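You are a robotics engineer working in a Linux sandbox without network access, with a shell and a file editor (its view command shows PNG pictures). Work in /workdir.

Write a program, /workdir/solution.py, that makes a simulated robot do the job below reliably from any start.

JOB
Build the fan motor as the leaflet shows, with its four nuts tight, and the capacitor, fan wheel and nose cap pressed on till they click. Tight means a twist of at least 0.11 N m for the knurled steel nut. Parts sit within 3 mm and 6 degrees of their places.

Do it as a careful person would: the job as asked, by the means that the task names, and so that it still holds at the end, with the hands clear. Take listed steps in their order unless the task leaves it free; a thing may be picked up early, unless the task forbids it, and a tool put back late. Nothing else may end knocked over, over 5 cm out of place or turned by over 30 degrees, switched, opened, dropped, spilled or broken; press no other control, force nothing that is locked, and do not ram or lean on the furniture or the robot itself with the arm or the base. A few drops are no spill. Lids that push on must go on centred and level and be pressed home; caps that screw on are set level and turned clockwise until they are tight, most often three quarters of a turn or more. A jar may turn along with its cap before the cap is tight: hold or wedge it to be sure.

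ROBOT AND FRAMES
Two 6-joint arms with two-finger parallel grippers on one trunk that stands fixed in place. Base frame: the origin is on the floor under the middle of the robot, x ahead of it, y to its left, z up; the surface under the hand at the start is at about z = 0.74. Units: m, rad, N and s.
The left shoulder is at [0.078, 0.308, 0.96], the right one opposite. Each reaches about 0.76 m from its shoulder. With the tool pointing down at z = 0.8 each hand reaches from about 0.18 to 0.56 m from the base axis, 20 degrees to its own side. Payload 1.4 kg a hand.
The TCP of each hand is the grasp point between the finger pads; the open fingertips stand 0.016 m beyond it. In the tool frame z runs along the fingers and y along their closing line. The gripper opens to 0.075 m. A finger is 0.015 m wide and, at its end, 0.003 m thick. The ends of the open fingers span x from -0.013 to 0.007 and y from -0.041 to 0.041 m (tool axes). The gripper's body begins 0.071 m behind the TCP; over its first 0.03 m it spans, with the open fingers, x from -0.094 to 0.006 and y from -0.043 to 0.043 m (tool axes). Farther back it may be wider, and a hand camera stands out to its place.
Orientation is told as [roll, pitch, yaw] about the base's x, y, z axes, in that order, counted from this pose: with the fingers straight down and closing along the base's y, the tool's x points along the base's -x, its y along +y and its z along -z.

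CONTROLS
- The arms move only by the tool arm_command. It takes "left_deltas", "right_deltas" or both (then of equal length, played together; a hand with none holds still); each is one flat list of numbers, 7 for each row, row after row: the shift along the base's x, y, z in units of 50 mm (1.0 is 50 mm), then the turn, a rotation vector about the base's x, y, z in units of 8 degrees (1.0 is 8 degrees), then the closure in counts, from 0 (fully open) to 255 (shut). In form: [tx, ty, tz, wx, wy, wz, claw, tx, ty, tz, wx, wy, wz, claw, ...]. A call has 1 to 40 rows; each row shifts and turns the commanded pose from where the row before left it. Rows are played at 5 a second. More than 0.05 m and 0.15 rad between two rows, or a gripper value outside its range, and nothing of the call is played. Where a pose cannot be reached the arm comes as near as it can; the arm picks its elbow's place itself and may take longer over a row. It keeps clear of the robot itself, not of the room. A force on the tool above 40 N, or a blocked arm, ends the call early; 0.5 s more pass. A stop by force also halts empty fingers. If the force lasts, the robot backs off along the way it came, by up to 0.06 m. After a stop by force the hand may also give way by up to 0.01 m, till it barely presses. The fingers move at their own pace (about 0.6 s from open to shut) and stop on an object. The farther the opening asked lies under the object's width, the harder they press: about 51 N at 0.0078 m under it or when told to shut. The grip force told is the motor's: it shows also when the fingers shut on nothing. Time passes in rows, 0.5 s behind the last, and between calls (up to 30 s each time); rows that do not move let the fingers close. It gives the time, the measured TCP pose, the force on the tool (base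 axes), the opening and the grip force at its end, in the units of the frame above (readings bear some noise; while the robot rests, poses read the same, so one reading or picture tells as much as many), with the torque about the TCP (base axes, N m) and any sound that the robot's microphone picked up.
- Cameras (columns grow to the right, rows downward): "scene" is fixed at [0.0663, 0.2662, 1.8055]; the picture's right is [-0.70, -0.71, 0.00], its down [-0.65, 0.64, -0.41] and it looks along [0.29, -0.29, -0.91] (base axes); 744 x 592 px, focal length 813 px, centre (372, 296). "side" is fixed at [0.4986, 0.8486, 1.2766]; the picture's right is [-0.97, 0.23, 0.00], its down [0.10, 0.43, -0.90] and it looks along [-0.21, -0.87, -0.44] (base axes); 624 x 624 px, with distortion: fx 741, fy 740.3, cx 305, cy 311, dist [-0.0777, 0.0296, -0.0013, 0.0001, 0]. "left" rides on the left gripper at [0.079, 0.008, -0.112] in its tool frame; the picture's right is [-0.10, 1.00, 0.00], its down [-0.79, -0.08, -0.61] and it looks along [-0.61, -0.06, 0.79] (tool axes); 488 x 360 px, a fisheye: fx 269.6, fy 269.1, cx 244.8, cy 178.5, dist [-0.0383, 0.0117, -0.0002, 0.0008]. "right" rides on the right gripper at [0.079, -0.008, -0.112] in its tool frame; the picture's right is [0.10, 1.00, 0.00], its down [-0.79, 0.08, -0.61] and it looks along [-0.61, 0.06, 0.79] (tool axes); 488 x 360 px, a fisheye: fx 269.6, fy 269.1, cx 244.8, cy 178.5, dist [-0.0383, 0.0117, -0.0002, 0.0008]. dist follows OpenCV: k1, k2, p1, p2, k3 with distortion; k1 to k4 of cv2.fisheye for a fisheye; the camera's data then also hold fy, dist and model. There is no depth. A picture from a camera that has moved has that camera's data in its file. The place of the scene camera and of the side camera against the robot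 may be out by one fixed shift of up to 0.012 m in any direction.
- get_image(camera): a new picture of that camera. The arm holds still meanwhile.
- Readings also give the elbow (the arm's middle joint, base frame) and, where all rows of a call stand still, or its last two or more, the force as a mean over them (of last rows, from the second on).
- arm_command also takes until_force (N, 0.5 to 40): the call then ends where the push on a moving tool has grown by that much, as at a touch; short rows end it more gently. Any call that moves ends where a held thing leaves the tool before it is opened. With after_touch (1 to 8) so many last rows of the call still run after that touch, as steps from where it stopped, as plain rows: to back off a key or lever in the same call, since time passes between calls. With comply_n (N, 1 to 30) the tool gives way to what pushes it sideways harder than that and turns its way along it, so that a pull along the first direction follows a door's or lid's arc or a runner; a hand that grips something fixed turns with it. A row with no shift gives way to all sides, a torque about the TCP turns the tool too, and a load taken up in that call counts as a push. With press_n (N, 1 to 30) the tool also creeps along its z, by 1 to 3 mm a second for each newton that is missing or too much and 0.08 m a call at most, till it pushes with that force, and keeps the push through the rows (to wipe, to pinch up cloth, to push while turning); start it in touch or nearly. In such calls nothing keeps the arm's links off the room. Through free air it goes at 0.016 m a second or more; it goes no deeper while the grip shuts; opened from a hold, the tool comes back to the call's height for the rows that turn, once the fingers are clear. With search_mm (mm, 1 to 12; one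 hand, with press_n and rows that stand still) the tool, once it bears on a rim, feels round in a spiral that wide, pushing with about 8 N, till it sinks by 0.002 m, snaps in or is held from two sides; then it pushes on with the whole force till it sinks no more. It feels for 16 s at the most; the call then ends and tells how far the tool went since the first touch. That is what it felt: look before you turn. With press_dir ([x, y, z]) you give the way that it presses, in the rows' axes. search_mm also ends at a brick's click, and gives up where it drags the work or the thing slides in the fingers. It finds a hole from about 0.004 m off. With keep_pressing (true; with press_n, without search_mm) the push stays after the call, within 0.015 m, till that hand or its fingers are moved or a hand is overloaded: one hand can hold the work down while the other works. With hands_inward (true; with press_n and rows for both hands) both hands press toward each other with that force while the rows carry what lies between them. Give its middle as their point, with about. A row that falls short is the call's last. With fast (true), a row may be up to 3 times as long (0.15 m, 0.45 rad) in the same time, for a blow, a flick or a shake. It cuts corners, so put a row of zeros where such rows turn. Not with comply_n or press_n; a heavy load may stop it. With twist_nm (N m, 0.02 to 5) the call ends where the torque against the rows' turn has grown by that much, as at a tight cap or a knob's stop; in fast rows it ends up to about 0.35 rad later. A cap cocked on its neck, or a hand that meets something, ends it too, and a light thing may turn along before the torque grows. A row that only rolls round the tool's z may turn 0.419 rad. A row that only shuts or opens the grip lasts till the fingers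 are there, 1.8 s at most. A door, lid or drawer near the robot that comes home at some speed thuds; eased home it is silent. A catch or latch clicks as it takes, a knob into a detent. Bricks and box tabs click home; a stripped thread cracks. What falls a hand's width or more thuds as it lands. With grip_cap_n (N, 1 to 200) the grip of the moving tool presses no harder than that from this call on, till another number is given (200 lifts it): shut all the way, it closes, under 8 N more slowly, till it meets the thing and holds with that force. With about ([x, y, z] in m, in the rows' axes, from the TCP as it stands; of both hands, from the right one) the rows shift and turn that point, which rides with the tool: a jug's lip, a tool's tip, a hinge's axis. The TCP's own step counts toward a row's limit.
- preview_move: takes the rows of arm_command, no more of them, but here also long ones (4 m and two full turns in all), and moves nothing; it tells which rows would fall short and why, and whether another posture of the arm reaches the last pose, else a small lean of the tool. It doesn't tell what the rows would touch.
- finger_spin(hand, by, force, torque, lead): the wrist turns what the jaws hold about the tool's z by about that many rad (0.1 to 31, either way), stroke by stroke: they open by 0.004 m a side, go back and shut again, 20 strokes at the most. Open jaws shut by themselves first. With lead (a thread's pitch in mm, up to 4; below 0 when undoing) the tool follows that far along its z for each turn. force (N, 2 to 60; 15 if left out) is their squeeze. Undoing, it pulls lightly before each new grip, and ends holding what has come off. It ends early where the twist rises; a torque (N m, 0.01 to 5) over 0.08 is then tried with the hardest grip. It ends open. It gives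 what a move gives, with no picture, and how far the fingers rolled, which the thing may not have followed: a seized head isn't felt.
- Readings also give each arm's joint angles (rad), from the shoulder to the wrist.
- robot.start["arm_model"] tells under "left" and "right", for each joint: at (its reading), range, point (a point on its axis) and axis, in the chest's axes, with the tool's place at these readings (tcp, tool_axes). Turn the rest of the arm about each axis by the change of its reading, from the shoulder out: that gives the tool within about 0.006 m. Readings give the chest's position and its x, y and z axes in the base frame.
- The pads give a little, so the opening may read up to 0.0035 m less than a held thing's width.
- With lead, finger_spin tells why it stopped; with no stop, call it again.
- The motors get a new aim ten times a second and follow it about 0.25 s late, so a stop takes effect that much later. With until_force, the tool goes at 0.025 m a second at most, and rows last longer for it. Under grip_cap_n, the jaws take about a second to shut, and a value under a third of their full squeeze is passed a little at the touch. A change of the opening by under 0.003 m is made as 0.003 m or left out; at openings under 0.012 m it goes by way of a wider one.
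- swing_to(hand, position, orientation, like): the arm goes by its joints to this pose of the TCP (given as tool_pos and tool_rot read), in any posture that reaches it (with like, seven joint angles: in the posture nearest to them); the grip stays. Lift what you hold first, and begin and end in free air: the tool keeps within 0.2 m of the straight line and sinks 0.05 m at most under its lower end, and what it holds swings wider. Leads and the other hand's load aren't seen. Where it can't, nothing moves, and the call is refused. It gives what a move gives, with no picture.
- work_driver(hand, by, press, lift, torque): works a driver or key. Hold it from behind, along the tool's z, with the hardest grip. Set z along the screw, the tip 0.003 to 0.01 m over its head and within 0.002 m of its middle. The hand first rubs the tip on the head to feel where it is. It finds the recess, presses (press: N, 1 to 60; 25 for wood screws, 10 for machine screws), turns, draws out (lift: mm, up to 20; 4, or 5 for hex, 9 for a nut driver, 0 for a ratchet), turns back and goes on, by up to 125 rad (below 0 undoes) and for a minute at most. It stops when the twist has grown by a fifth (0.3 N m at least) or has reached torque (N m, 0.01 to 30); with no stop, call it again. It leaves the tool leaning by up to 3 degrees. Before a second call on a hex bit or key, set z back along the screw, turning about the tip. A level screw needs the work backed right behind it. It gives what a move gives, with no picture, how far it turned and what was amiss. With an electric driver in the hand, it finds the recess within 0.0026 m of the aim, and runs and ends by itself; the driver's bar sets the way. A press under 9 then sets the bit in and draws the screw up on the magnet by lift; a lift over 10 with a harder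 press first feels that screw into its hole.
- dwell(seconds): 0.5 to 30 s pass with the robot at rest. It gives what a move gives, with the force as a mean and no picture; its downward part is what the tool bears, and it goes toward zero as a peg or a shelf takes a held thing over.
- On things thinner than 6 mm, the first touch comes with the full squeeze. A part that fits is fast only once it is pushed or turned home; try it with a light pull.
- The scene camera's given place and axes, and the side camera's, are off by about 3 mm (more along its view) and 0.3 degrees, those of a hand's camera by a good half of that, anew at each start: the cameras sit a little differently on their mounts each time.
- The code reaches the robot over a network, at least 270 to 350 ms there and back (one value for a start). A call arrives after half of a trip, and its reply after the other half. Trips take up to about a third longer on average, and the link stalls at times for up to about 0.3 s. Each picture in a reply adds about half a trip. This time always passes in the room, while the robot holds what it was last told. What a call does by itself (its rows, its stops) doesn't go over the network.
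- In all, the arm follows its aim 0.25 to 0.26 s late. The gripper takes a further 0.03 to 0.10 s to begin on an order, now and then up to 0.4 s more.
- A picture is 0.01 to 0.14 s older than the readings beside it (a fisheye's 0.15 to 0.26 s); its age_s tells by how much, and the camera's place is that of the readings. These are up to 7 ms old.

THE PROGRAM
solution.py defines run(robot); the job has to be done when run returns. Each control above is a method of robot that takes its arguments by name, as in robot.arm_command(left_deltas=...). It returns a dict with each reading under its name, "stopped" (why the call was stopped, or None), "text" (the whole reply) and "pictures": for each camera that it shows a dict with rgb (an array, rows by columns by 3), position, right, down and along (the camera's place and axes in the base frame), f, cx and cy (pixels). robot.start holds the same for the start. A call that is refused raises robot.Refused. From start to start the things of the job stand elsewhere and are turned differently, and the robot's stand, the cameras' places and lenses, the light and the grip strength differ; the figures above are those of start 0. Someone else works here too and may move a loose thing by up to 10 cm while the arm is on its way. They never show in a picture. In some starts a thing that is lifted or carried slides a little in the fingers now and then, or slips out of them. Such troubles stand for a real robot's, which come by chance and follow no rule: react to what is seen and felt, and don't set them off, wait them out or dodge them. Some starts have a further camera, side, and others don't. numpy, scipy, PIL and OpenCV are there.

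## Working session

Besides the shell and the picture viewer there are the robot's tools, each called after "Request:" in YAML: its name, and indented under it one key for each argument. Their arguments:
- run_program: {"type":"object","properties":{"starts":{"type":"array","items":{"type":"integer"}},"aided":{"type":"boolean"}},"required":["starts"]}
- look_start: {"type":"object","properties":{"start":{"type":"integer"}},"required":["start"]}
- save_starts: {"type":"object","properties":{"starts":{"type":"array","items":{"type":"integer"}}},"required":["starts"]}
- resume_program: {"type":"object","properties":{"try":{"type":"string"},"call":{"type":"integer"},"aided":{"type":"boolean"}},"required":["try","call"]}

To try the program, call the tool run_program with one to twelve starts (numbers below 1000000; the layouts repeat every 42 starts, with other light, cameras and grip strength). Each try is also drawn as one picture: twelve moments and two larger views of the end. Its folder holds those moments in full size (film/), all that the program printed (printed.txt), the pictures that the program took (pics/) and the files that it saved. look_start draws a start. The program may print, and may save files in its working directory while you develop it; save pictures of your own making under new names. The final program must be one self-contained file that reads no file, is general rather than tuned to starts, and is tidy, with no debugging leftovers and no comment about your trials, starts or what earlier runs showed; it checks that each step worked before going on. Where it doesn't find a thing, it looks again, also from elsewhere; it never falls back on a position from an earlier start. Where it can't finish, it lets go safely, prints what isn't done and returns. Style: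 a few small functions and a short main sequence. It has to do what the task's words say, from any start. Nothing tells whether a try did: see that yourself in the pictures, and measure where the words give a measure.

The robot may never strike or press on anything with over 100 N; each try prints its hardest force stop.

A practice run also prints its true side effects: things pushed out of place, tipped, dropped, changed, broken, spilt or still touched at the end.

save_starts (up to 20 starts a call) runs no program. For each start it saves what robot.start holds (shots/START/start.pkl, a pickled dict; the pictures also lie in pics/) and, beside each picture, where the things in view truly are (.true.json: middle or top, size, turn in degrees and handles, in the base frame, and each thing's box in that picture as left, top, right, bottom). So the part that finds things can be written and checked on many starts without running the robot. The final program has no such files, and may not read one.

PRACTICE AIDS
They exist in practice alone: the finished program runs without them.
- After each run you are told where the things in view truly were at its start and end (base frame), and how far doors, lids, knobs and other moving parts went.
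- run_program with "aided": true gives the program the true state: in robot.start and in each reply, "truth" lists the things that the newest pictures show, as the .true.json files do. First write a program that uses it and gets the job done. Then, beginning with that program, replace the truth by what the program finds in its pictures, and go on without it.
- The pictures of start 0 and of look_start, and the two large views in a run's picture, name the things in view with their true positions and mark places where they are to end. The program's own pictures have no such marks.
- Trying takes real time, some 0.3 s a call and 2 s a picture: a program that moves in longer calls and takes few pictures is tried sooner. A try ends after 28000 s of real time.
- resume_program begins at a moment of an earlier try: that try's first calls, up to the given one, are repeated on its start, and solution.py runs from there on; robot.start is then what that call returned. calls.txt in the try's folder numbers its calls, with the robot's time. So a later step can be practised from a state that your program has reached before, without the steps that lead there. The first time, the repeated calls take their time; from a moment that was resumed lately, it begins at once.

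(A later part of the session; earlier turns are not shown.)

```bash
cd /workdir && cat src/h_plan.py
```

```text
# ---------------------------------------------------------------- choosing a grasp and a way

LEANS = np.array([frame(turn=-Y * lean * DEG) for lean in range(-35, 56, 5)])
TIPS = np.array([(0.007, 0, 0.016), (-0.0055, 0, 0.016)])
PINCH = np.array([-0.001, 0, 0.009])
TO_TAKE, TO_FREE = 0.012, 0.006  # how much wider than a part the fingers open
MEETING = [(0.37, 0, 0.92), (0.31, 0, 0.92)]  # where the hands meet, in the robot's frame
BACK_OFF = frame(-0.07 * Z)  # how a hand draws back from the other
Move = namedtuple("Move", "cost arm width hold goal way", defaults=(np.inf, None, None, None, None, None))


def cheapest(moves):
    return min(moves, key=lambda move: move.cost, default=Move())


def spun(pose, turns):
    """The poses that look like this one."""
    return np.array([pose @ frame(turn=Z * k * 2 * np.pi / turns) for k in range(turns)])


def grasps(kind, pose):
    """The tool poses that grip a part, and the widths between the fingers."""
    tools, widths = [], []
    for width, height, axis in kind.grips:
        if axis is None and abs(pose[2, 2]) > 0.8:
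            axes = spun(pose, ROUND)[:, :3, 1]
        else:
            axes = np.outer((1, -1), unit(np.cross(pose[:3, 2], Z)) if axis is None else pose[:3, :3] @ axis)
        place = carry(pose, Z * height)
        floor = floor_at(place)
        sunk = min(0.0055, place[2] - floor - MM)
        for across in axes[np.abs(axes[:, 2]) < 0.3]:
            upright, back = np.eye(4), unit(np.cross(Z, across))
            upright[:3, :3] = np.c_[back, across, np.cross(back, across)]
            leaning = upright @ LEANS
            rise = (leaning[:, 2, :3] @ (PINCH - TIPS).T).max(1, keepdims=True) - sunk
            step = (floor_at(place - 0.016 * back) - floor_at(place + 0.016 * back)) * (floor < 0)  # keeps off the mat's edge
            leaning[:, :3, 3] = place - leaning[:, :3, :3] @ PINCH + Z * (rise + 0.18 * abs(step)) + 0.27 * step * back
            tools, widths = tools + list(leaning), widths + [width] * len(LEANS)
    return np.array(tools).reshape(-1, 4, 4), widths


def crowding(world, bodies, poses):
    """A cost that grows as the bodies, on a way through some poses, come near to things; infinite where they collide."""
    cost = 0
    for pose in poses:
        gaps = world.gaps_to(bodies, pose)
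        if gaps.min() < -1.5 * MM:
            return np.inf
        cost = max(cost, 3 * np.exp(-gaps / (1.5 * MM)).sum() + np.exp(-gaps.min() / (5 * MM)) + 30 * (gaps.min() < 0.3 * MM))
        if gaps.min() > 0.012:
            break
    return cost


class Planner:
    """Weighs the ways to get one part to its seat."""

    def __init__(self, cell, part, seat):
        self.cell, self.part, self.kind, self.memory = cell, part, part.kind, {}
        self.seats = raised(cell.motor @ spun(seat, self.kind.turns), self.kind.drop)
        self.room = cell.room(cell.arms[0], but=part)
        self.world, self.trunk = Obstacles(self.room), Obstacles(self.room[-1:])

    def crowded(self, tool, width, spare):
        key = (width, spare, (tool * 1e4 + 0.37).round().astype(int).tobytes())
        if key not in self.memory:
            way = (self.cell.arms[0].above(tool, height) for height in (0, 0.012, 0.025, 0.04, 0.06))
            fingers = swept_hand(width - MM, width + spare)
            self.memory[key] = crowding(self.world, fingers, way)
            if tool[0, 3] < self.room[-1][1][0, 3] + 0.35:  # the robot shies away from its own trunk
                self.memory[key] += 600 * (0.02 - self.trunk.gaps_to(fingers, tool).min())
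        return self.memory[key]

    def taking(self, arm, tool, width, pose, itself):
        """The cost of a grasp: for what is near the hand, and for the share of the part that its camera cannot see."""
        eye = (arm.above(tool, 0.02) @ arm.mount)[:3, 3]
        return (crowding(itself, swept_hand(width + TO_TAKE, width + TO_TAKE), [tool, raised(tool, 0.015)])
                + self.crowded(tool, width, TO_TAKE) + 6 * hidden(self.room, eye, carry(pose, self.kind.solids[0].points)).mean())

    def shunned(self, arm, tools):
        """A cost for tool poses like those in which the arm has failed."""
        return sum(3 * np.exp(-(((tools - tool) * (1.6, 1.6, 1.6, 30)) ** 2).sum((-1, -2)))
                   for other, tool in self.cell.failed if other is arm)

    def best(self, pose, goals, extras, way, arms=None, beside=()):
        """The best move from a pose to one of some goals, which have extra costs. The bodies beside go with the part."""
        best, kind = Move(), self.kind
        itself = Obstacles(moved(pose, [(kind.solids, np.eye(4)), *beside]))
        picks, widths = grasps(kind, pose)
        turns = (0, -0.4, -0.8) if kind is NUT and way == "seat" else (0,)
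        grips = inv(pose) @ picks
        if way == "mat" and kind.turns == ROUND:  # any of its diameters may be the one that it is tilted about
            grips = np.array([frame(turn=-Z * np.arctan2(grip[1, 1], grip[0, 1])) @ grip for grip in grips])
        places = np.array([goals[:, None] @ frame(turn=Z * turn) @ grips for turn in turns])
        lean = None if way == "hand" else 20 * DEG
        after = places[0] @ BACK_OFF if way == "hand" else raised(places[0], 0.03 if way == "mat" else kind.depth + 0.02)
        for arm in arms or self.cell.arms:
            costs = strain(arm, picks) + strain(arm, raised(picks, 0.03)) + extras[:, None]
            costs += self.shunned(arm, picks) + self.shunned(arm, places[0])
            if way == "hand":
                costs[places[0, ..., 1, 2] * np.sign(arm.shoulder[1, 3]) > -0.5] = np.inf  # the wrist keeps to its own side
            if way == "seat":
                costs += 8 * (places[0, ..., 2, 2] > -0.73)  # the wrist yields where the fingers lean far
            if len(turns) > 1:
                costs[:, picks[:, 2, 0] > -0.1] = np.inf  # only a view from the side shows which way up a nut is
            able = np.isfinite(costs)
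            costs[able] += strain(arm, places[:, able], lean).mean(0) + strain(arm, after[able], lean)
            taking = {}
            for g, k in zip(*np.unravel_index(np.argsort(costs, axis=None), costs.shape)):
                cost, width = costs[g, k], widths[k]
                if cost >= best.cost:
                    break
                if way != "seat" and k not in taking:
                    taking[k] = self.taking(arm, picks[k], width, pose, itself)
                for place in places[:, g, k]:
                    if cost + taking.get(k, 0) < best.cost:
                        cost += self.crowded(place, width, TO_FREE) / len(turns)
                if cost < best.cost and k not in taking:
                    taking[k] = self.taking(arm, picks[k], width, pose, itself)
                if cost + taking.get(k, 0) < best.cost:
                    hold = inv(picks[k]) @ pose
                    best = Move(cost + taking[k], arm, width, hold, places[0, g, k] @ hold, way)
        return best

    def to_seat(self, pose, **limits):
        """The best move of an upright part to its seat."""
        return self.best(pose, self.seats, np.zeros(len(self.seats)), "seat", **limits) if pose[2, 2] > 0.8 else Move()

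    def meetings(self):
        """For each giving arm: the poses in which the other hand can take the part, their costs, and that hand."""
        found = []
        for giver, taker in itertools.permutations(self.cell.arms):
            last = self.to_seat(self.seats[0], arms=[taker])
            tools = np.vstack([hand_poses(carry(taker.base, point), np.arange(-12, 12) * 15 * DEG, [0, 0.2, 0.4])
                               for point in MEETING])
            for hold in spun(last.hold, min(self.kind.turns, 12)) if last.arm else []:
                waiting = moved(inv(hold), hand(last.width + TO_TAKE) + [(CAMERA, np.eye(4))])
                costs = 2 * strain(taker, tools) + last.cost
                found.append((giver, (tools @ hold)[costs < last.cost + 6], costs[costs < last.cost + 6], waiting))
        return found

    def to_hand(self, pose):
        """The best move of a part that lies on the mat to where the other hand can take it upright."""
        if floor_at(carry(pose, self.kind.middle)) < 0:
            return Move()
        return cheapest(self.best(pose, goals, costs, "hand", [giver], waiting) for giver, goals, costs, waiting in self.meetings)

    def free_spots(self):
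        """A few places on the mat, far apart, with room to set the part down."""
        spots = np.mgrid[-0.15:0.08:0.02, -0.3:0.3:0.02, 0:1].reshape(3, -1).T
        points = self.world.points[(self.world.points[:, 2] > 0) & (self.world.points[:, 2] < 0.15)]
        room = cdist(spots[:, :2], points[:, :2]).min(1) - self.kind.radius
        chosen = []
        while room.max() > 0.015 and len(chosen) < 7:
            chosen.append(spots[np.argmax(np.minimum(room, 0.05) - 0.05 * np.abs(spots[:, 1]) - (room <= 0.015))])
            room[np.linalg.norm(spots - chosen[-1], axis=1) < 0.075] = 0
        return chosen

    def stages(self, tilt, ways):
        """Poses in which to let go of the part so that it comes to rest with a tilt; with the costs from there on."""
        kind, goals, extras = self.kind, [], []
        slips = [0, 20, -20][:3 if kind.lying else 1] + [40, -40] * (kind is NOSE)
        for spot in self.free_spots():
            cost = None
            for yaw in range(0, 360, 45 if tilt else 15):
                if cost is None or tilt or kind.turns < ROUND:
                    cost = cheapest(way(resting(kind, spot, tilt, yaw)) for way in ways).cost + 5
                for slip in slips:
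                    alike = spun(resting(kind, spot, tilt + slip, yaw), 2 if tilt % 180 else 1)
                    goals, extras = goals + list(alike), extras + [cost + 0.15 * abs(slip)] * len(alike)
        return np.array(goals).reshape(-1, 4, 4), np.array(extras)

    def next_move(self):
        """The move to the seat; or, where that is awkward, to a place from which it is easier."""
        kind, pose = self.kind, self.part.pose
        ways = [lambda start: self.to_seat(start) if kind.stands or start[2, 2] > 0.8 else self.to_hand(start)]
        move = ways[0](pose)
        for tilt in [0] * kind.stands + kind.lying + [180] * int(pose[2, 2] < -0.8):
            if move.cost < 5 + 10 * len(ways):
                break
            goals, extras = self.stages(tilt, ways)
            ways.append(functools.partial(self.best, goals=goals, extras=extras, way="mat"))
            move = cheapest([move, ways[-1](pose)])
        return move


def widest_arc(cell, nut):
    """The arm and its tool poses, in clockwise order, for the widest stroke round a nut at its seat."""
    width = NUT.grips[0][0]
    tools = grasps(NUT, cell.motor @ nut.seat)[0].reshape(ROUND, -1, 4, 4)[::-1, 7:]
    world, fingers = Obstacles(cell.room(cell.arms[0], but=nut)), swept_hand(width - MM, width + TO_FREE + MM)
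    strains = np.array([strain(arm, tools) for arm in cell.arms])
    for k in np.argwhere(np.isfinite(strains).any(0)):
        gap = world.gaps_to(fingers, tools[tuple(k)]).min()
        strains[(..., *k)] += np.inf if gap < 1.5 * MM else 4 * np.exp(-gap / (2 * MM))
    arcs = [(strains[a, steps % ROUND, lean].max() + 40 / count, a, lean, steps % ROUND)
            for a, first, lean in np.argwhere(np.isfinite(strains)) for count in range(2, 11)
            for steps in [np.arange(first, first + count + 1)]]
    cost, a, lean, steps = min(arcs, key=lambda arc: arc[0], default=(np.inf,) * 4)
    if cost == np.inf:
        raise Trouble("no hand has room to turn a nut")
    return cell.arms[a], tools[steps, lean]
```

```bash
cd /workdir && cat src/i_work.py
```

```text
# ---------------------------------------------------------------- taking and setting down

def refit(cell, view, part, doubt):
    """Corrects the pose of a part by a view; gives the fit."""
    fit = Fit([view], [part.body], doubt, part.middle, cell.bodies(but=part))
    log('  refit',part.kind.name,'q %.2f n %d'%(fit.quality,fit.count),six(fit.step))
    if fit.quality > 0.33:
        part.pose = fit.motion @ part.pose
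    log_shot(cell,view,part,'%.2f'%fit.quality)
    return fit


def slack(arm, shift, slide):
    """The doubt about a part that may have shifted between the pads and slid down by so many mm."""
    axes, swing = np.kron(np.eye(2), arm.tool[:3, :3]), 3 * max(shift, slide)
    own = np.diag(np.square([shift * MM, 0.2 * MM, shift * MM, 0.3 * DEG, swing * DEG, 0.3 * DEG]))
    return axes @ own @ axes.T + spread(0, slide, 0, 0.6 * swing)


def centred(kind, hold, move):
    """The pose in the hand into which the shutting fingers force a part."""
    _, height, axis = next(grip for grip in kind.grips if grip[0] == move.width)
    across = unit(hold[1, :3] * (1, 1, 0)) if axis is None else move.hold[1, :3]
    place = carry(hold, Z * height)
    return twist(np.r_[-Y * place[1], np.cross(hold[:3, :3] @ across, Y)], place) @ hold


def holds(arm):
    """Whether the part is still between the fingers."""
    return arm.part and arm.opening > min(width for width, _, _ in arm.part.kind.grips) - 4.5 * MM


def come_to(arm, goal, within):
    if not arm.settle(goal, within):
        raise Trouble("the arm does not get there")


def confirm(cell, view, part, doubt):
    """Makes sure that a part is where and how it was seen, as far as the view shows it."""
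    kind, known, fit = part.kind, cell.bodies(but=part), refit(cell, view, part, doubt)
    if fit.count < 18:
        return
    if part in cell.loose():
        own, other = Part(kind, part.pose, fit), identify([view], kind, part.middle, known) if fit.quality < SURE else None
        log('  other',pose_txt(other) if other and other.fit else '','%.2f'%other.quality if other else '','own %.2f'%own.quality)
        if changed := other and other.quality > max(own.quality + 0.08, LIKELY + 0.05):
            part.pose = other.pose
        askew = abs(unit(view.eye - part.middle) @ part.pose[:3, 2]) < 0.7 + 0.18 * abs(part.pose[2, 2])
        if kind in TWO_ENDED and askew and turn_round([view], part, doubt, known, 0.02) or changed:
            part.home = None
            raise Trouble("the %s lies in another way" % kind.name)
    if fit.quality < 0.3:
        cell.duds.append(part.middle)
        raise Trouble("the %s is not where it was" % kind.name)


def take(cell, part, move):
    """Shuts a hand on a part that rests or that the other hand holds out."""
    arm, kind, giver = move.arm, part.kind, cell.other(move.arm)
    top = carry(part.pose, kind.corners)[:, 2].max()
    doubt = spread(3, 3, 2, 3) if giver.part else spread(2, 0.2, 1.5 if kind in (CAPACITOR, FAN) else 0.2, 4)
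    grasp = part.pose @ inv(move.hold)
    cell.open_clear(arm, move.width + TO_TAKE)
    cell.travel(arm, arm.above(grasp, max(0.03, top + 0.03 - grasp[2, 3])))
    confirm(cell, cell.look(arm), part, doubt)
    come_to(arm, raised(part.pose @ inv(move.hold), 0.012), 1.2 * MM)
    refit(cell, cell.look(arm), part, 0.3 * doubt)
    come_to(arm, part.pose @ inv(move.hold), 1.2 * MM)
    hold = centred(kind, inv(arm.tool) @ part.pose, move)
    with suppress(Trouble):  # the robot may take a part that squashes for one that has left
        arm.go(opening=move.width - 0.5 * MM if kind is FELT else 0)
    log('  gap %.1f force %.1f'%(arm.opening*1000,arm.feel('grip_force')))
    if not -4.5 * MM < arm.opening - move.width < 3 * MM or arm.feel("grip_force") < 1.5:
        cell.duds.append(part.middle)
        raise Trouble("the fingers missed the %s" % kind.name)
    arm.part, arm.hold, arm.clicked = part, hold, False
    if giver.part:
        giver.part = None
        giver.go(giver.tool @ BACK_OFF, opening=giver.opening + TO_TAKE)
    view, part.pose = cell.look(arm), arm.tool @ hold
    refit(cell, view, part, slack(arm, 0.6, 0.3))
    arm.hold = inv(arm.tool) @ part.pose
    log('  hold off plan',six(gap_between(arm.hold,move.hold)))


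def pick(cell, part, move):
    """Takes a part up."""
    arm = move.arm
    take(cell, part, move)
    part.home, low = part.pose, arm.tool
    arm.go(raised(low, 0.014))
    if arm.tool[2, 3] < low[2, 3] + 0.003:
        raise Trouble("the %s does not come up" % part.kind.name)
    arm.go(arm.above(low, 0.035))
    watch(cell, arm)


def hand_over(cell, planner, move):
    """Holds the part out and takes it with the other hand. Gives that hand's move."""
    giver, part = move.arm, move.arm.part
    cell.travel(giver, holding(giver, move.goal))
    watch(cell, giver)
    beside = moved(inv(giver.hold), hand(giver.opening) + [(CAMERA, np.eye(4))])
    move = planner.to_seat(part.pose, arms=[cell.other(giver)], beside=beside)
    log_move(part,move)
    if move.arm is None:
        raise Trouble("the other hand cannot take the %s" % part.kind.name)
    take(cell, part, move)
    part.home = frame(planner.free_spots()[0]) @ frame(turn=rotvec(part.pose))
    return move


def watch(cell, arm):
    """Looks where the hand and the motor are, and whether the part has slid in the fingers."""
    part, view = arm.part, cell.look(arm)
    if not holds(arm):
        raise Trouble("the %s slipped from the fingers" % part.kind.name)
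    if size(arm.tool[:2, 3]) < 0.1:
        cell.find_motor(view)
    part.pose, known, loose = arm.tool @ arm.hold, cell.bodies(but=part), slack(arm, 0.4, 2)
    firm, slid = (Fit([view], [part.body], doubt, part.middle, known, 100) for doubt in (slack(arm, 0.15, 0.15), loose))
    log('  watch firm %.2f n %d'%(firm.quality,firm.count),six(firm.step),'slid %.2f'%slid.quality,six(slid.step))
    fit = slid if slid.quality > max(0.4, 1.3 * firm.quality + 0.05) else firm
    pose = fit.motion @ part.pose
    if fit.quality < 0.42 and fit.count > 15:
        swings = [twist(np.r_[0, 0, 0, angle * arm.tool[:3, 1]], carry(arm.tool, PINCH)) for angle in (0, -0.3, 0.3, -0.6, 0.6)]
        drops = np.arange(0, 0.005 + 0.3 * part.kind.height, 0.004)
        far = match([view], part.kind, [(swing @ raised(part.pose, -drop), loose) for swing in swings for drop in drops], known)
        log('  far %.2f'%far.quality,six(gap_between(far.pose,part.pose)) if far.quality else '')
        if far.quality > max(0.42, 1.35 * fit.quality):
            fit, pose = far.fit, far.pose
    if fit.quality > 0.33:
        part.pose, arm.hold = pose, inv(arm.tool) @ pose
    log_shot(cell,view,part,'%.2f %.2f'%(firm.quality,slid.quality))


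def holding(arm, pose, height=0.0):
    """The tool pose that holds the part so high above a pose."""
    return raised(pose @ inv(arm.hold), height)


def height_over(arm, pose):
    return (arm.tool @ arm.hold - pose)[2, 3]


def let_go(arm):
    """Opens the fingers a little and draws the hand up."""
    if arm.part:
        arm.part.pose = arm.tool @ arm.hold
    arm.rest()
    arm.go(opening=arm.opening + TO_FREE + MM)
    arm.part = None
    arm.go(arm.above(arm.tool, 0.03))


def set_down(cell, arm, pose):
    """Sets the held part down in a free place."""
    cell.travel(arm, arm.above(holding(arm, pose), 0.03))
    watch(cell, arm)
    arm.settle(holding(arm, pose, 0.008), 2 * MM)
    arm.go(holding(arm, pose, -MM), speed=0.02)
    let_go(arm)


# ---------------------------------------------------------------- putting parts in

PITCH = 0.75 * MM
NUDGES = np.array([(0, 0), (-1, 0), (1, 0), (0, 0), (0, 0.8), (0, -0.8), (-2, 0), (2, 0)]) * MM


def rub(arm, centre, *radii):
    """Circles round a tool pose, so that the part finds its hole."""
    circle = np.arange(9) * np.pi / 4
    arm.go(centre, *[frame((r * np.cos(a), r * np.sin(a), 0)) @ centre for r in radii for a in circle], centre)


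def sink(arm, pose, height):
    """Lowers the held part to a height above a pose; tells whether it got there."""
    goal = holding(arm, pose, height)
    arm.go(goal, speed=0.015)
    log('  sink to %.1f'%(height*1000),six(gap_between(arm.tool@arm.hold,pose)),arm.feel('force'))
    for radii in (0.002, 0.003), (0.004, 0.005):
        if height_over(arm, pose) > height + 0.003:
            rub(arm, holding(arm, pose, height_over(arm, pose) - 0.002), *radii)
            arm.go(goal, speed=0.015)
            log('  rubbed     ',six(gap_between(arm.tool@arm.hold,pose)),arm.feel('force'))
    lack = height_over(arm, pose) - height
    arm.learn(raised(goal, lack), 0.3)
    return lack < 0.003


def hover(cell, arm, seat, height, nudge):
    """Holds the part at a height over its seat, nudged along and across the line of sight. Gives the pose aimed at."""
    for _ in range(2):
        watch(cell, arm)
        across = unit(arm.tool[:3, 1] * (1, 1, 0))
        pose = frame(nudge @ [np.cross(across, Z), across]) @ cell.motor @ seat
        arm.settle(holding(arm, pose, height), 0.8 * MM, 2)
    log('  hover',nudge*1000,six(gap_between(arm.tool@arm.hold,pose)))
    return pose


def press(arm, pose):
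    """Pushes the held part down towards a pose; tells whether it clicks."""
    for depth in np.arange(0.002, 0.036, 0.002):
        if arm.clicked or arm.feel("force")[2] > (32 if arm.part.kind is FAN else 22) or height_over(arm, pose) < -0.006:
            break
        arm.go(holding(arm, pose, -depth))
        log('  press %.0f'%(depth*1000),six(gap_between(arm.tool@arm.hold,pose)),arm.feel('force'),arm.clicked)
    return arm.clicked


def lower(cell, arm, seat):
    """Lowers the held part into its seat in short steps. Where it catches, lifts it a little and tries again."""
    kind = arm.part.kind
    level = kind.depth
    for nudge in NUDGES:
        pose, sunk = hover(cell, arm, seat, level + 0.003, nudge), True
        height = min(level, height_over(arm, pose))
        while sunk and height > kind.drop:
            height = max(min(height + 0.001, height_over(arm, pose)) - 0.006, kind.drop)
            sunk = sink(arm, pose, height)
        if kind.clicks and height_over(arm, pose) < 0.008 and press(arm, pose):
            return
        if sunk and not kind.clicks:
            watch(cell, arm)
            if height_over(arm, pose) < kind.drop + 0.004 and size((arm.part.pose - pose)[:2, 3]) < 0.004:
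                return
        astray = size((arm.tool @ arm.hold - pose)[:2, 3]) > 0.004
        level = kind.depth if astray else max(height_over(arm, pose) + 0.5 * MM, 0.006 * kind.clicks)
        arm.go(raised(arm.tool, level + 0.01 - height_over(arm, pose)))
    raise Trouble("the %s does not go in" % kind.name)


def clings(arm):
    """Whether the held nut withstands a light tug upward and away from the motor's middle."""
    before = arm.tool
    arm.go(frame(0.008 * unit((before @ arm.hold)[:3, 3] * (1, 1, 0)) + 0.006 * Z) @ before, speed=0.025)
    log('  tug %.1f'%(size((arm.tool - before)[:2, 3])*1000),six(gap_between(arm.tool,before)),arm.feel('force'))
    if fast := size((arm.tool - before)[:2, 3]) < 0.0055:
        arm.go(before, speed=0.025)
    return fast


def start_nut(cell, arm, seat):
    """Sets the held nut on its stud and turns it into the thread."""
    for nudge in 1.5 * NUDGES - (1.2 * MM, 0):  # the leaning fingers creep forward as they press
        pose = hover(cell, arm, seat, NUT.depth + 0.002, nudge)
        down = [holding(arm, pose @ frame(turn=-Z * turn), 0.0025) for turn in (0, 0.4, 0.8)]
        arm.go(down[0], speed=0.015)
        log('  nut down  ',six(gap_between(arm.tool@arm.hold,pose)),arm.feel('force'))
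        rub(arm, down[0], 0.002, 0.003)
        log('  nut rubbed',six(gap_between(arm.tool@arm.hold,pose)),arm.feel('force'))
        arm.go(*down[1:])
        log('  nut turned',six(gap_between(arm.tool@arm.hold,pose)),arm.feel('force'))
        if clings(arm):
            return
        arm.go(raised(arm.tool, 0.01), raised(down[0], 0.014))
    raise Trouble("a nut does not go on its stud")


def check_seat(cell, arm, part):
    """Makes sure that a part is in its seat, or a nut on its stud; gives how far above the seat it is."""
    view, kind = cell.look(arm), part.kind
    cell.find_motor(view)
    part.pose = cell.motor @ part.seat
    lifts = np.arange(0.0025 * (kind is NUT), kind.depth, 0.006)
    fits = [Fit([view], [(kind.solids, raised(part.pose, lift))], spread(0.3, 2, 1, 1), part.middle + Z * lift, cell.bodies(but=part), 100)
            for lift in lifts]
    k = np.argmax([max(1.3 * fits[0].quality, 0.45)] + [fit.quality for fit in fits[1:]])
    lift = lifts[k] + fits[k].step[2]
    log('  seated q %.2f n %d lift %.1f'%(fits[0].quality,fits[0].count,lift*1000),six(fits[0].step),[round(f.quality,2) for f in fits[1:]])
    log_shot(cell,view,part,'seat %.2f'%fits[k].quality,fits[k].motion@raised(part.pose,lifts[k]))
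    if fits[k].quality < 0.1 and fits[k].count > 20:
        part.seat = None
        raise Trouble("the %s is not in its seat" % kind.name)
    if lift > 0.003 and kind is not NUT and not kind.clicks and fits[k].quality > 0.45:
        part.pose, part.seat, part.home = raised(part.pose, lift), None, None
        raise Trouble("the %s is stuck above its seat" % kind.name)
    return lift


def insert(cell, arm, goal):
    """Puts the held part into the motor."""
    part, kind = arm.part, arm.part.kind
    seat = raised(inv(cell.motor) @ goal, -kind.drop)
    cell.travel(arm, holding(arm, cell.motor @ seat, max(kind.depth + 0.012, 0.075 - seat[2, 3])))
    if height_over(arm, seat) > kind.depth + 0.02:
        watch(cell, arm)
        arm.go(holding(arm, cell.motor @ seat, kind.depth + 0.012), speed=0.04)
    (start_nut if kind is NUT else lower)(cell, arm, seat)
    part.seat = seat
    let_go(arm)
    check_seat(cell, arm, part)


def tighten(cell, nut):
    """Turns a nut down in strokes till it has twice taken well over the torque that counts as tight."""
    arm, arc = widest_arc(cell, nut)
    width, firm = NUT.grips[0][0], 0
    log('  arc',len(arc),tool_txt(arm,arc[0]),tool_txt(arm,arc[-1]))
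    cell.open_clear(arm, width + TO_FREE + MM)
    cell.travel(arm, raised(arc[0], 0.03))
    cell.look(arm)
    come_to(arm, raised(arc[0], 0.018), MM)
    for stroke in range(int(9 * ROUND / (len(arc) - 1))):
        if stroke % 3 == 0:
            lift = check_seat(cell, arm, nut)
            come_to(arm, raised(arc[0], lift), 1.5 * MM)
        if stroke == 0:
            arm.go(opening=0)
            if arm.opening < width - 4.5 * MM:
                nut.seat = None
                raise Trouble("a nut came off its stud")
        lift -= PITCH * (len(arc) - 1) / ROUND
        for k, piece in enumerate(np.array_split(raised(arc[1:], max(lift, 0) - 0.7 * MM), len(arc) // 2 if lift < MM else 1)):
            arm.go(*piece, opening=None if k else 0)
            nut.twists.append(arm.feel("moment")[2])
            firm += lift < 1.8 * MM and nut.twists[-1] > min(np.median(nut.twists), 0.08) + 0.17
            log('  stroke',stroke,'lift %.2f'%(lift*1000),'Mz',nut.twists[-1],k,six(gap_between(arm.tool,piece[-1]))[:3],arm.feel('force'),'gap %.1f'%(arm.opening*1000),arm.reply.get('heard',''))
            if firm == 2:
                return let_go(arm)
        if arm.opening < width - 4.5 * MM:
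            raise Trouble("the fingers slipped off a nut")
        arm.go(*raised(arc[-2::-1], max(lift, 0)), opening=width + TO_FREE + MM)
    raise Trouble("a nut does not get tight")


# ---------------------------------------------------------------- the job

def clear_hands(cell):
    """After a mishap: puts what a hand holds back where it came from, and frees the hands."""
    for arm in cell.arms:
        arm.rest()
        if holds(arm) and arm.part.seat is None:
            arm.go(raised(arm.tool, 0.02 + arm.part.kind.depth * (size(arm.tool[:2, 3]) < 0.07)), speed=0.03)
            set_down(cell, arm, arm.part.home)
        elif arm.part or arm.feel("grip_force") > 1.5:
            let_go(arm)


def advance(cell, kind, seat):
    """Moves a part of this kind into its seat, or to a place from which that is easier."""
    part = cell.find(kind)
    planner, part.home = Planner(cell, part, seat), part.pose
    move = planner.next_move()
    log_move(part,move)
    if move.arm is None:
        cell.duds.append(part.middle)
        raise Trouble("no hand can take the %s to its place" % kind.name)
    cell.failed.append((move.arm, part.pose @ inv(move.hold)))
    pick(cell, part, move)
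    cell.failed[-1] = move.arm, move.goal @ inv(move.hold)
    if move.way == "hand":
        move = hand_over(cell, planner, move)
    (insert if move.way == "seat" else set_down)(cell, move.arm, move.goal)
    cell.failed.pop()


def install(cell, kind, seat):
    """Gets a part into its seat, by as many moves and tries as that takes."""
    troubled, cell.failed = False, []
    for _ in range(14):
        try:
            if troubled:
                clear_hands(cell)
            troubled = False
            for part in cell.parts:
                if part.kind is kind and part.seat is not None and size((part.seat - seat)[:3, 3]) < MM:
                    return tighten(cell, part) if kind is NUT else None
            advance(cell, kind, seat)
        except Trouble as trouble:
            print("trying again:", trouble)
            log_trouble(cell,trouble)
            troubled = True
    raise Trouble("the %s could not be put in" % kind.name)


def run(robot):
    cell = Cell(robot)
    steps = [(kind, seat) for kind in STEPS for seat in kind.seats]
    try:
        cell.find_bench()
        while steps:
            install(cell, *steps[0])
            steps.pop(0)
    except Trouble as trouble:
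        print("stopped:", trouble, "- not done:", ", ".join(kind.name for kind, _ in steps))
        with suppress(Trouble):
            clear_hands(cell)
    for arm in cell.arms:
        with suppress(Trouble):
            cell.park(arm)
```

```bash
cd /workdir && cat devrun.py xa.py xb.py build.py && cat tools.py && ls runs/037_start56 | head -30
```

```text
import pickle, time, os, sys, traceback
np.set_printoptions(suppress=True,linewidth=200)
T0=time.time(); LIMIT=dict(troubles=2,each=1,real=3600)
class Spy:
    def __init__(s,r,n=0): s._r=r; s.n=n; s.start=r.start; s.Refused=r.Refused; s.t=0
    def __getattr__(s,name):
        f=getattr(s._r,name)
        def g(**k):
            s.n+=1
            if time.time()-T0>LIMIT['real']: raise RuntimeError('out of real time')
            try: out=f(**k)
            except s.Refused as e: log('REFUSED',name,str(e)[:200]); s.n-=1; raise
            s.t=out.get('time',s.t)
            if out.get('heard'): log('  HEARD',out['heard'],'call',s.n)
            return out
        return g
KINDS={k.name:k for k in STEPS}
def save(cell,name):
    st=dict(n=cell.robot.n,motor=cell.motor,parts=[(p.kind.name,p.pose,p.seat,p.home,p.quality) for p in cell.parts],
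        arms=[{k:(cell.parts.index(v) if k=='part' and v else {a:b for a,b in v.items() if a!='pictures'} if k=='reply' else v) for k,v in a.__dict__.items() if k!='robot'} for a in cell.arms])
    pickle.dump(st,open(f'ck_{name}.pkl','wb')); log('CHECKPOINT',name,'call',cell.robot.n,'t',cell.robot.t,'real',round(time.time()-T0),'cpu',round(time.process_time()))
def load(robot,path):
    st=pickle.load(open(path,'rb')); cell=Cell.__new__(Cell); cell.robot=Spy(robot,st['n']); cell.motor=st['motor']; cell.parts=[]; cell.duds=[]; cell.failed=[]; cell.turns=itertools.cycle((.9,-.9,0))
    for n,pose,seat,*home in st['parts']: p=Part(KINDS[n],pose); p.quality=home[1] if len(home)>1 else .5; p.seat=seat; p.home=home[0] if home else None; cell.parts.append(p)
    cell.arms=[]
    for d in st['arms']:
        a=Arm.__new__(Arm); a.__dict__.update(d); a.robot=cell.robot; a.__dict__.setdefault('lead',np.zeros(6)); a.__dict__.setdefault('clicked',False)
        if a.part is not None: a.part=cell.parts[a.part]
        a.adopt(a.errors,a.doubt); cell.arms.append(a)
    return cell
def tool_txt(arm,T):
    y=T[:3,1]; h=np.arctan2(-y[0],y[1])
    return '%s head %d lean %d q %s'%(arm.side,h/DEG,np.arctan2(T[:2,2]@[np.cos(h),np.sin(h)],-T[2,2])/DEG,arm.angles_to(T).round(1).tolist())
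SHOTS=[]; NAME=['x']
LOG=open('log.txt','w') if 'dev' not in globals() else None
def log(*a):
    if LOG: print(*a,file=LOG,flush=True)
def pose_txt(p): return '%s at %s tilt %d yaw %d'%(p.kind.name,(p.middle*1000).round().tolist(),np.arccos(np.clip(p.pose[2,2],-1,1))/DEG,np.arctan2(p.pose[1,0],p.pose[0,0])/DEG)
def log_move(part,m):
    direct=m.way=='seat'
    if m.arm: log('MOVE',m.way,'%.1f'%m.cost,pose_txt(part),tool_txt(m.arm,part.pose@inv(m.hold)),'->',tool_txt(m.arm,m.goal@inv(m.hold)),'' if direct else pose_txt(Part(part.kind,m.goal)))
def keep_views(views,name): pickle.dump([({k:(cv2.imencode('.png',x)[1] if k=='rgb' else x) for k,x in v.lens.items()},v.pose,[p for _,p in v.riders]) for v in views],open(name,'wb'))
def log_survey(cell,views):
    for p in cell.loose(): log('  found',pose_txt(p),'q %.2f'%p.quality)
    keep_views(views,'views_%d.pkl'%cell.robot.n); save(cell,'survey%d'%cell.robot.n)
def log_found(cell,views,part):
    p=cell.parts[0]; new=p.kind is part.kind and p.seat is None and not hasattr(p,'old'); log('  again',pose_txt(p) if new else 'none','q %.2f'%p.quality)
    for q in cell.parts: q.old=1
    keep_views(views,'views_%d.pkl'%cell.robot.n)
    for v in views: log_shot(cell,v,p if new else part,'again')
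def log_trouble(cell,t):
    log('TROUBLE',t,'call',cell.robot.n); save(cell,'trouble%d'%cell.robot.n); LIMIT['troubles']-=1
    if LIMIT['troubles']<0: raise RuntimeError('too many troubles')
def log_shot(cell,view,part,text,pose=None):
    if not LOG: return
    pose=part.pose if pose is None else pose
    with open('poses.pkl','ab') as f: pickle.dump((cell.robot.n,text,view.pose,[p for _,p in view.riders],part.kind.name,pose,cell.motor),f)
    r=max(40,min(80,int(part.kind.radius*1000*2.2)))
    im=draw(view,[[(part.kind.solids,pose)]],100/r,(carry(pose,part.kind.middle),r,r),[]); im=cv2.resize(im,(200,200))
    cv2.putText(im,'%d %s'%(cell.robot.n,text),(3,13),0,.45,(0,255,255),1,cv2.LINE_AA); SHOTS.append(im)
def dump(name='shots.jpg',cols=7):
    if not SHOTS: return
    M=np.zeros(((len(SHOTS)+cols-1)//cols*200,cols*200,3),np.uint8)
    for k,i in enumerate(SHOTS): M[k//cols*200:k//cols*200+200,k%cols*200:k%cols*200+200]=i
    cv2.imwrite(name,M); SHOTS.clear()
def chatty():
    loc=Arm.locate
    def locate(self,*a,**k):
        fit,st=loc(self,*a,**k); log('   look q %.2f n %d'%(fit.quality,fit.count),six(fit.step)); return fit,st
    Arm.locate=locate
def go_on(cell,only=None,stop=None):
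    """dev main loop: installs what is not yet seated"""
    for n,(kind,k) in enumerate([(kind,k) for kind in STEPS for k in range(len(kind.seats))]):
        if k<sum(p.kind is kind and p.seat is not None for p in cell.parts) or only and kind not in only: continue
        name='%02d%s'%(n,kind.name.split()[-1]); log('=====',name)
        LIMIT['troubles']=LIMIT['each']
        try: install(cell,kind,kind.seats[k])
        except Exception as e:
            log('FAILED',traceback.format_exc()); print('FAILED',name,repr(e)); save(cell,'fail')
            if kind not in (CAPACITOR,FELT,SLEEVE,NUT,COLLAR) or 'real time' in repr(e): return
            try: clear_hands(cell)
            except Exception as e: log('FAILED',traceback.format_exc()); return
        finally: dump('s_%s.jpg'%name)
        save(cell,name)
        if stop and name.startswith(stop): break
    for arm in cell.arms: cell.park(arm)
    print('done')
def begin(robot):
    cell=Cell(Spy(robot)); cell.find_bench(); chatty(); return cell
def run(robot):
    LIMIT.update(real=6000,each=6)
    cell=begin(robot)
    go_on(cell)
def tighten(cell,nut):
    arm, arc = widest_arc(cell, nut); width=NUT.grips[0][0]
    log('  arc',len(arc),tool_txt(arm,arc[0]),tool_txt(arm,arc[-1]))
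    cell.open_clear(arm, width + TO_FREE + MM); cell.travel(arm, raised(arc[0], 0.03)); cell.look(arm); come_to(arm, raised(arc[0], 0.018), MM)
    lift = check_seat(cell, arm, nut); come_to(arm, raised(arc[0], lift), 1.5 * MM); arm.go(opening=0)
    if arm.opening < width - 4.5 * MM:
        nut.seat = None; raise Trouble("a nut came off its stud")
    out=[]
    for k, piece in enumerate(np.array_split(raised(arc[1:], lift - MM), len(arc) // 2)):
        arm.go(*piece); out.append(int(100*arm.feel("moment")[2]))
    log('  MZ',out); arm.part=nut; arm.hold=inv(arm.tool)@raised(cell.motor@nut.seat,lift); log('  late tug',clings(arm)); arm.part=None
    let_go(arm)
_start=start_nut; FIRST=[1]
def start_nut(cell,arm,seat):
    global NUDGES
    keep=NUDGES
    if FIRST: FIRST.pop(); NUDGES=np.vstack([[(2.6*MM,0),(-2.6*MM,0)][int(abs(cell.arms[0].base[0,3])*1e4)%2],keep])
    try: _start(cell,arm,seat)
    finally: NUDGES=keep
def run(robot):
    LIMIT.update(real=2900,each=5)
    cell=begin(robot); cell.survey()
    cap=[p for p in cell.loose() if p.kind is CAPACITOR]; odd=not cap or cap[0].middle[0]<-.187
    for p in cell.loose():
        if p.kind is NUT and (p.pose[2,2]<.8 or p.middle[0]<-.19): p.quality+=.5
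    nose=[p for p in cell.loose() if p.kind is NOSE and p.pose[2,2]<.8]
    go_on(cell,[CAPACITOR]*int(odd)+[CORE,NUT])
    for k in range(7*len(nose)):
        try:
            if cell.find(NOSE).pose[2,2]>.8: break
            advance(cell,NOSE,NOSE.seats[0])
        except Trouble as t: log('TROUBLE',t,'call',cell.robot.n); clear_hands(cell)
        finally: dump('s_nose%d.jpg'%k)
import sys,glob
s=''.join(open(f).read() for f in sorted(glob.glob('/workdir/src/*.py')))
for f in sys.argv[1:]: s+='\n'+open(f).read()
open('/workdir/solution.py','w').write(s.rstrip()+'\n'); compile(s,'solution.py','exec')
class R: start=None; Refused=Exception
def fake(s,found=True):
    cell=load(R,'runs/027_start0/ck_survey28.pkl'); d=bench_of(s)-bench_of(0)
    for a in cell.arms: a.stand=frame(-d)@a.stand; a.adopt(a.errors,a.doubt)
    nose=[p for p in cell.parts if p.kind is NOSE]; cell.parts=[]
    f=glob.glob(f'runs/027_start{s}/ck_survey2*.pkl')
    if f and found: cell.parts=load(R,f[0]).parts; return cell
    if found and os.path.exists(f'v/found{s}.pkl'):
        cell.parts=[Part(KINDS[n],p) for n,p in pickle.load(open(f'v/found{s}.pkl','rb'))]; return cell
    late=[]
    for t in truth(s%42):
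        k=[k for n,k in NAMES.items() if n in t['name']][0]; p=np.array(t['centre'])-bench_of(s); tilt,yaw=t['tilt'],t['yaw']
        if tilt>30: late.append((k,p,tilt,yaw,t))
        else: cell.parts.append(Part(k,true_pose(k,p,tilt,yaw,t)))
    rng=np.random.default_rng(s)
    for k,p,tilt,yaw,t in late:
        W=Obstacles(cell.bodies()[1:]); c=[true_pose(k,p,tilt,y,t) for y in rng.uniform(0,360,30)]
        if k is CAPACITOR and abs(tilt-90)>5: c=[true_pose(k,p,tilt,y,t) for y in (0,180)]; c=[max(c,key=lambda q:q[0,2]*np.sign(90-tilt))]
        if k is NUT: c=[true_pose(k,p,tilt,yaw,t)]
        cell.parts.append(Part(k,max(c,key=lambda q:min(W.gaps_to(Obstacles([(k.solids,np.eye(4))]),q).min(),.003))))
    W=Obstacles(cell.bodies()[1:]+[(BENCH[2:],np.eye(4))])
    while True:
        q=frame((rng.uniform(-.17,.09),rng.uniform(-.35,.35),0))
        if W.gaps_to(Obstacles([(NOSE.solids,np.eye(4))]),q).min()>.015: break
    cell.parts.append(Part(NOSE,q))
    return cell
def true_pose(k,p,tilt,yaw,t):
    R_=frame(turn=Z*(yaw+90)*DEG)@frame(turn=X*tilt*DEG)
    if tilt>30: R_=frame(turn=Z*(yaw+LIE.get(k,0))*DEG)@frame(turn=X*tilt*DEG)
    lo,hi=k.corners[:,2].min(),k.corners[:,2].max()
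    pose=frame(p)@R_@frame(-Z*(lo+hi)/2)
    if k in (FELT,PLATE): return STANDS[k]
    return pose
LIE={CAPACITOR:-90}
import json
from PIL import Image
def pic(path):
    d=json.load(open(path+'.json')); d['rgb']=np.array(Image.open(path+'.png').convert('RGB')); return d
def kept(path):
    out=[]
    for lens,pose,rid in pickle.load(open(path,'rb')):
        lens=dict(lens); lens['rgb']=cv2.imdecode(lens['rgb'],1)
        out.append(View(lens,pose,[(s_,r) for (s_,_),r in zip(hand(.0752),rid)]))
    return out
def names(cell,part):
    out=[('bench%d'%k,[s],np.eye(4)) for k,s in enumerate(BENCH)]+[('motor',*b) for b in cell.built()]+[(p.kind.name,*p.body) for p in cell.loose() if p is not part]+[('trunk',TRUNK,cell.arms[0].base)]
    return [(n,Obstacles([(s,p)])) for n,s,p in out]
def why(cell,kind,at=None,lim=.004):
    part=min([p for p in cell.loose() if p.kind is kind],key=lambda p:size(p.middle[:2]*1000-at) if at else 0); print(pose_txt(part), 'x-axis z %.2f'%part.pose[2,0], 'low %.1f'%(carry(part.pose,kind.corners)[:,2].min()*1000))
    picks,widths=grasps(kind,part.pose); N=names(cell,part); itself=Obstacles([part.body])
    for T,w in list(zip(picks,widths))[::1]:
        c=[round(float(strain(a,T)+strain(a,raised(T,.03))),1) for a in cell.arms]
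        if min(c)==np.inf: continue
        H=swept_hand(w-MM,w+TO_TAKE); g=sorted((min(o.gaps_to(H,cell.arms[0].above(T,h)).min() for h in (0,.012,.025,.04,.06)),n) for n,o in N)[:3]
        if g[0][0]>-lim: print(tool_txt(cell.arms[int(np.argmin(c))],T).split(' q')[0],c,['%s %.1f'%(n,x*1000) for x,n in g if x<.005],'self %.1f'%(itself.gaps_to(swept_hand(w+TO_TAKE,w+TO_TAKE),T).min()*1000))
def judge(s,parts):
    T=true_parts(s); out=[]
    for kind in STEPS:
        P=[p for p in parts if p.kind is kind]; txt='-'*(len(kind.seats)-len(P))
        for part in P:
            c=carry(part.pose,Z*kind.height/2); d,tilt=min([(size(c-p),tl) for k,p,tl,_ in T if k is kind] or [(0,0)])
            e=np.arccos(np.clip(part.pose[2,2],-1,1))/DEG
            txt+=' %d'%(part.quality*100)+('(%.0fmm,%d/%d)'%(d*1000,e,tilt) if d>(.015 if kind is FAN else .0025) or abs(e-tilt)>8 else '')
        out.append(kind.name.split()[-1][:4]+':'+txt)
    return ' '.join(out)
import re
def first(pat): return sorted(glob.glob(pat),key=lambda x:int(re.findall(r'(\d+)\.pkl',x)[0]))[0]
CASES=[('031',s) for s in (0,1,2,3,4,5,8,9,10,11,12,13)]+[('old',s) for s in SURVEYS]
def case(run,s):
    if run=='old': vs,arms=survey(s); foot=arms[0][0]
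    else: vs=kept(first(f'runs/{run}_start{s}/views_*.pkl')); foot=load(R,first(f'runs/{run}_start{s}/ck_survey*.pkl')).arms[0].base
    return vs,[(BENCH,np.eye(4)),(BASE,np.eye(4)),(TRUNK,foot)]
def pic_of(run,s,call):
    d=f'runs/{run}_start{s}'; calls=[int(l.split()[0]) for l in open(d+'/calls.txt') if 'get_image' in l]
    fs=sorted([f[:-4] for f in glob.glob(d+'/pics/*.png') if not os.path.basename(f).startswith('000')],key=lambda f:int(os.path.basename(f).split('_')[0]))
    k=max(i for i,c in enumerate(calls) if c<=call); return fs[k]
def shots(run,s):
    out=[]
    with open(f'runs/{run}_start{s}/poses.pkl','rb') as f:
        while True:
            try: out.append(pickle.load(f))
            except EOFError: return out
def shot(run,s,call,k=-1):
    n,text,pose,rid,name,pp,motor=[x for x in shots(run,s) if x[0]==call][k]
    return View(pic(pic_of(run,s,call)),pose,[(s_,r) for (s_,_),r in zip(hand(.0752),rid)]),Part(KINDS[name],pp),motor
def ck_before(run,s,call):
    c=[(int(m[2]),m[1]) for m in re.finditer(r'CHECKPOINT (\S+) call (\d+)',open(f'runs/{run}_start{s}/log.txt').read()) if int(m[2])<=call and m[1]!='fail']
    return load(R,f'runs/{run}_start{s}/ck_{max(c)[1]}.pkl')
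def sheet(items,cols=3,name='v/a.jpg',s=1):
    ims=[]
    for it in items:
        im,t=it if isinstance(it[0],np.ndarray) else (cv2.imread(pic_of(*it)+'.png')[::-1,::-1],'%d:%d'%it[1:])
        im=np.ascontiguousarray(cv2.resize(im,None,fx=s,fy=s,interpolation=cv2.INTER_CUBIC)); cv2.putText(im,t,(3,14),0,.5,(0,255,255),1,cv2.LINE_AA); ims.append(im)
    h,w=max(i.shape[0] for i in ims),max(i.shape[1] for i in ims); M=np.zeros(((len(ims)+cols-1)//cols*h,cols*w,3),np.uint8)
    for k,i in enumerate(ims): M[k//cols*h:k//cols*h+i.shape[0],k%cols*w:k%cols*w+i.shape[1]]=i
    cv2.imwrite(name,M)
def closeups(run,s,lo,hi,r=45,sc=3.3,cols=5,name='v/a.jpg',both=False,step=1):
    items=[]
    for k,x in enumerate([x for x in shots(run,s) if lo<=x[0]<=hi][::step]):
        n,text,pose,rid,nm,pp,motor=x; v=View(pic(pic_of(run,s,n)),pose,[(s_,r_) for (s_,_),r_ in zip(hand(.0752),rid)]); p=Part(KINDS[nm],pp)
        if both: items.append((draw(v,[],sc,(p.middle,r,r)),'%d'%n))
        items.append((draw(v,[[p.body]],sc,(p.middle,r,r)),'%d %s'%(n,text)))
    sheet(items,cols,name)
CASES+=[('035',s) for s in (156,175,186,204,226,292,337,403,451,630)]
calls.txt
ck_00bush.pkl
ck_fail.pkl
ck_survey28.pkl
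ck_trouble105.pkl
ck_trouble109.pkl
ck_trouble112.pkl
ck_trouble115.pkl
ck_trouble118.pkl
ck_trouble121.pkl
ck_trouble124.pkl
film
film.png
log.txt
pics
poses.pkl
printed.txt
s_00bush.jpg
s_01capacitor.jpg
solution.py
views_28.pkl
views_80.pkl
```

```bash
cd /workdir && grep -n "" runs/037_start56/printed.txt | sed -n '20,110p' | cut -c1-220
```

```text
(no output)
```

```bash
cd /workdir && sed -n '/===== 01capacitor/,$p' runs/037_start56/log.txt | grep -v "look q" | cut -c1-240 | head -70; sed -n 95,112p runs/037_start56/calls.txt | cut -c1-260
```

```text
===== 01capacitor
MOVE mat 20.6 capacitor at [-173.0, -132.0, 7.0] tilt 89 yaw 97 right head 7 lean -20 q [0.4, 1.0, -0.2, 1.1, 0.1, 0.3] -> right head 90 lean -20 q [0.8, 0.9, -0.2, 1.0, -0.3, -0.7] capacitor at [-150.0, -100.0, 7.0] tilt 90 yaw 180
   cross ends [10.9 20. ] margin 2.0 top 0.250
   cross ends [20.  16.4] margin 2.0 top 0.246
  refit capacitor q 0.61 n 96 [0.5, 0.6, 0.0, 1.1, 0.9, -0.5]
  other   own 0.56
  ends capacitor 0.56 42.2 | 0.59 40.3 |
   settle [-1.0, -0.4, -0.2] lead [-0.1  0.2  0.  -0.3  0.1 -0.1]
  refit capacitor q 0.61 n 113 [0.1, 0.4, 0.0, -0.2, 0.1, 1.5]
   settle [0.3, -1.2, -0.4] lead [-0.1  0.3 -0.1 -0.2  0.  -0.3]
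  gap 36.0 force 51.5
  refit capacitor q 0.54 n 115 [-0.0, -0.0, 0.5, -0.2, 1.4, 0.2]
  hold off plan [0.2, -0.0, -0.7, 0.0, 1.6, -0.2]
  watch firm 0.58 n 109 [-0.1, 0.0, -0.1, 0.0, -0.0, -0.1] slid 0.59 [-0.1, 0.1, -0.3, 0.0, -0.0, -0.4]
   cross ends [20. 20.] margin 2.0 top 0.049
  watch firm 0.49 n 111 [0.1, -0.0, -0.0, 0.1, 0.0, -0.0] slid 0.49 [-0.0, -0.3, 1.0, 2.5, 0.0, -0.5]
   settle [-0.7, -0.6, 0.9] lead [ 0.   0.   0.  -0.2 -0.3 -0.2]
   cross ends [14.9 20. ] margin 2.0 top 0.180
   cross ends [20. 20.] margin 2.0 top 0.180
  ends capacitor 0.64 56.2 | 0.60 48.1 |
  again capacitor at [-150.0, -100.0, 7.0] tilt 89 yaw 179 q 0.64
MOVE hand 12.1 capacitor at [-150.0, -100.0, 7.0] tilt 89 yaw 179 left head -90 lean 30 q [-0.8, 0.9, -0.2, 0.5, -0.3, 0.7] -> left head 60 lean -60 q [-0.4, 0.6, 0.2, 0.9, -1.0, -1.3] capacitor at [-225.0, 9.0, 148.0] tilt 2 yaw -29
   cross ends [20. 20.] margin 2.0 top 0.247
   cross ends [20.  12.8] margin 2.0 top 0.250
  refit capacitor q 0.93 n 67 [-0.2, -0.3, 0.0, 1.1, 0.2, 0.7]
  other   own 0.81
   settle [0.5, 0.0, -0.0] lead [ 0.  -0.   0.4 -0.4  0.   0. ]
  refit capacitor q 0.92 n 70 [0.3, -0.2, 0.0, -0.0, 0.1, -0.2]
   settle [0.5, 0.2, -1.4] lead [ 0.   0.1  0.2 -0.4 -0.   0.1]
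  gap 36.0 force 52.6
  refit capacitor q 0.83 n 66 [-0.0, -0.2, 0.5, -0.1, -0.0, 0.4]
  hold off plan [0.4, 0.1, 0.8, -0.2, -0.0, -0.3]
  watch firm 0.85 n 66 [0.0, -0.0, 0.0, 0.1, -0.0, -0.0] slid 0.85 [0.0, -0.0, 0.1, 0.4, -0.0, -0.1]
   cross ends [19.1  4.1] margin 2.0 top 0.199
  watch firm 0.57 n 66 [0.0, 0.0, -0.0, 0.0, -0.0, -0.0] slid 0.57 [0.0, 0.1, 0.3, 0.3, -0.2, -0.3]
MOVE seat 4.2 capacitor at [-226.0, 11.0, 146.0] tilt 3 yaw -30 right head -30 lean 20 q [1.0, 0.4, -0.1, 1.1, -0.4, 1.5] -> right head 0 lean 16 q [0.5, 1.0, -0.6, 0.8, -0.1, 0.5] 
   cross ends [20.   3.6] margin 1.0 top 0.246
  refit capacitor q 0.77 n 53 [-1.6, 1.0, -0.9, 0.0, -0.0, -0.9]
   settle [0.3, -0.3, -0.0] lead [ 0.1 -0.1 -0.  -0.2 -0.2  0.6]
  refit capacitor q 0.73 n 56 [0.4, 0.4, -0.1, -0.2, 0.2, -0.4]
   settle [-0.6, 0.7, 0.2] lead [ 0.1  0.2  0.  -0.2 -0.3  0.4]
  gap 14.2 force 53.1
TROUBLE the left arm fell short call 105
CHECKPOINT trouble105 call 105 t 273.2 real 607 cpu 92
   cross ends [ 4.4 20. ] margin 2.0 top -1.000
   cross ends [ 20.  -30.9] margin -13.2 top -1.000
TROUBLE there is no free way call 109
CHECKPOINT trouble109 call 109 t 284.4 real 634 cpu 100
   cross ends [ 20.  -30.9] margin -13.3 top -1.000
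TROUBLE there is no free way call 112
CHECKPOINT trouble112 call 112 t 292.8 real 647 cpu 104
   cross ends [ 20.  -30.9] margin -13.3 top -1.000
TROUBLE there is no free way call 115
CHECKPOINT trouble115 call 115 t 300.6 real 659 cpu 108
   cross ends [ 20.  -30.9] margin -13.4 top -1.000
TROUBLE there is no free way call 118
CHECKPOINT trouble118 call 118 t 308.8 real 673 cpu 112
   cross ends [ 20.  -30.9] margin -13.2 top -1.000
TROUBLE there is no free way call 121
CHECKPOINT trouble121 call 121 t 316.1 real 687 cpu 117
   cross ends [ 20.  -30.9] margin -13.4 top -1.000
TROUBLE there is no free way call 124
CHECKPOINT trouble124 call 124 t 325.1 real 708 cpu 122
FAILED Traceback (most recent call last):
  File "solution.py", line 1627, in install
    clear_hands(cell)
    ~~~~~~~~~~~^^^^^^
  File "solution.py", line 1598, in clear_hands
    set_down(cell, arm, arm.part.home)
    ~~~~~~~~^^^^^^^^^^^^^^^^^^^^^^^^^^
95 253.9 s get_image
96 255.8 s arm_command
97 262.1 s arm_command
98 262.5 s get_image
99 265.0 s arm_command
100 265.3 s get_image
101 267.4 s arm_command
102 269.3 s arm_command
103 270.5 s arm_command
104 272.2 s arm_command
105 273.2 s swing_to
106 274.3 s swing_to
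107 275.3 s swing_to
108 277.0 s arm_command
109 284.4 s arm_command
110 290.1 s swing_to
111 291.1 s swing_to
112 292.8 s arm_command
```

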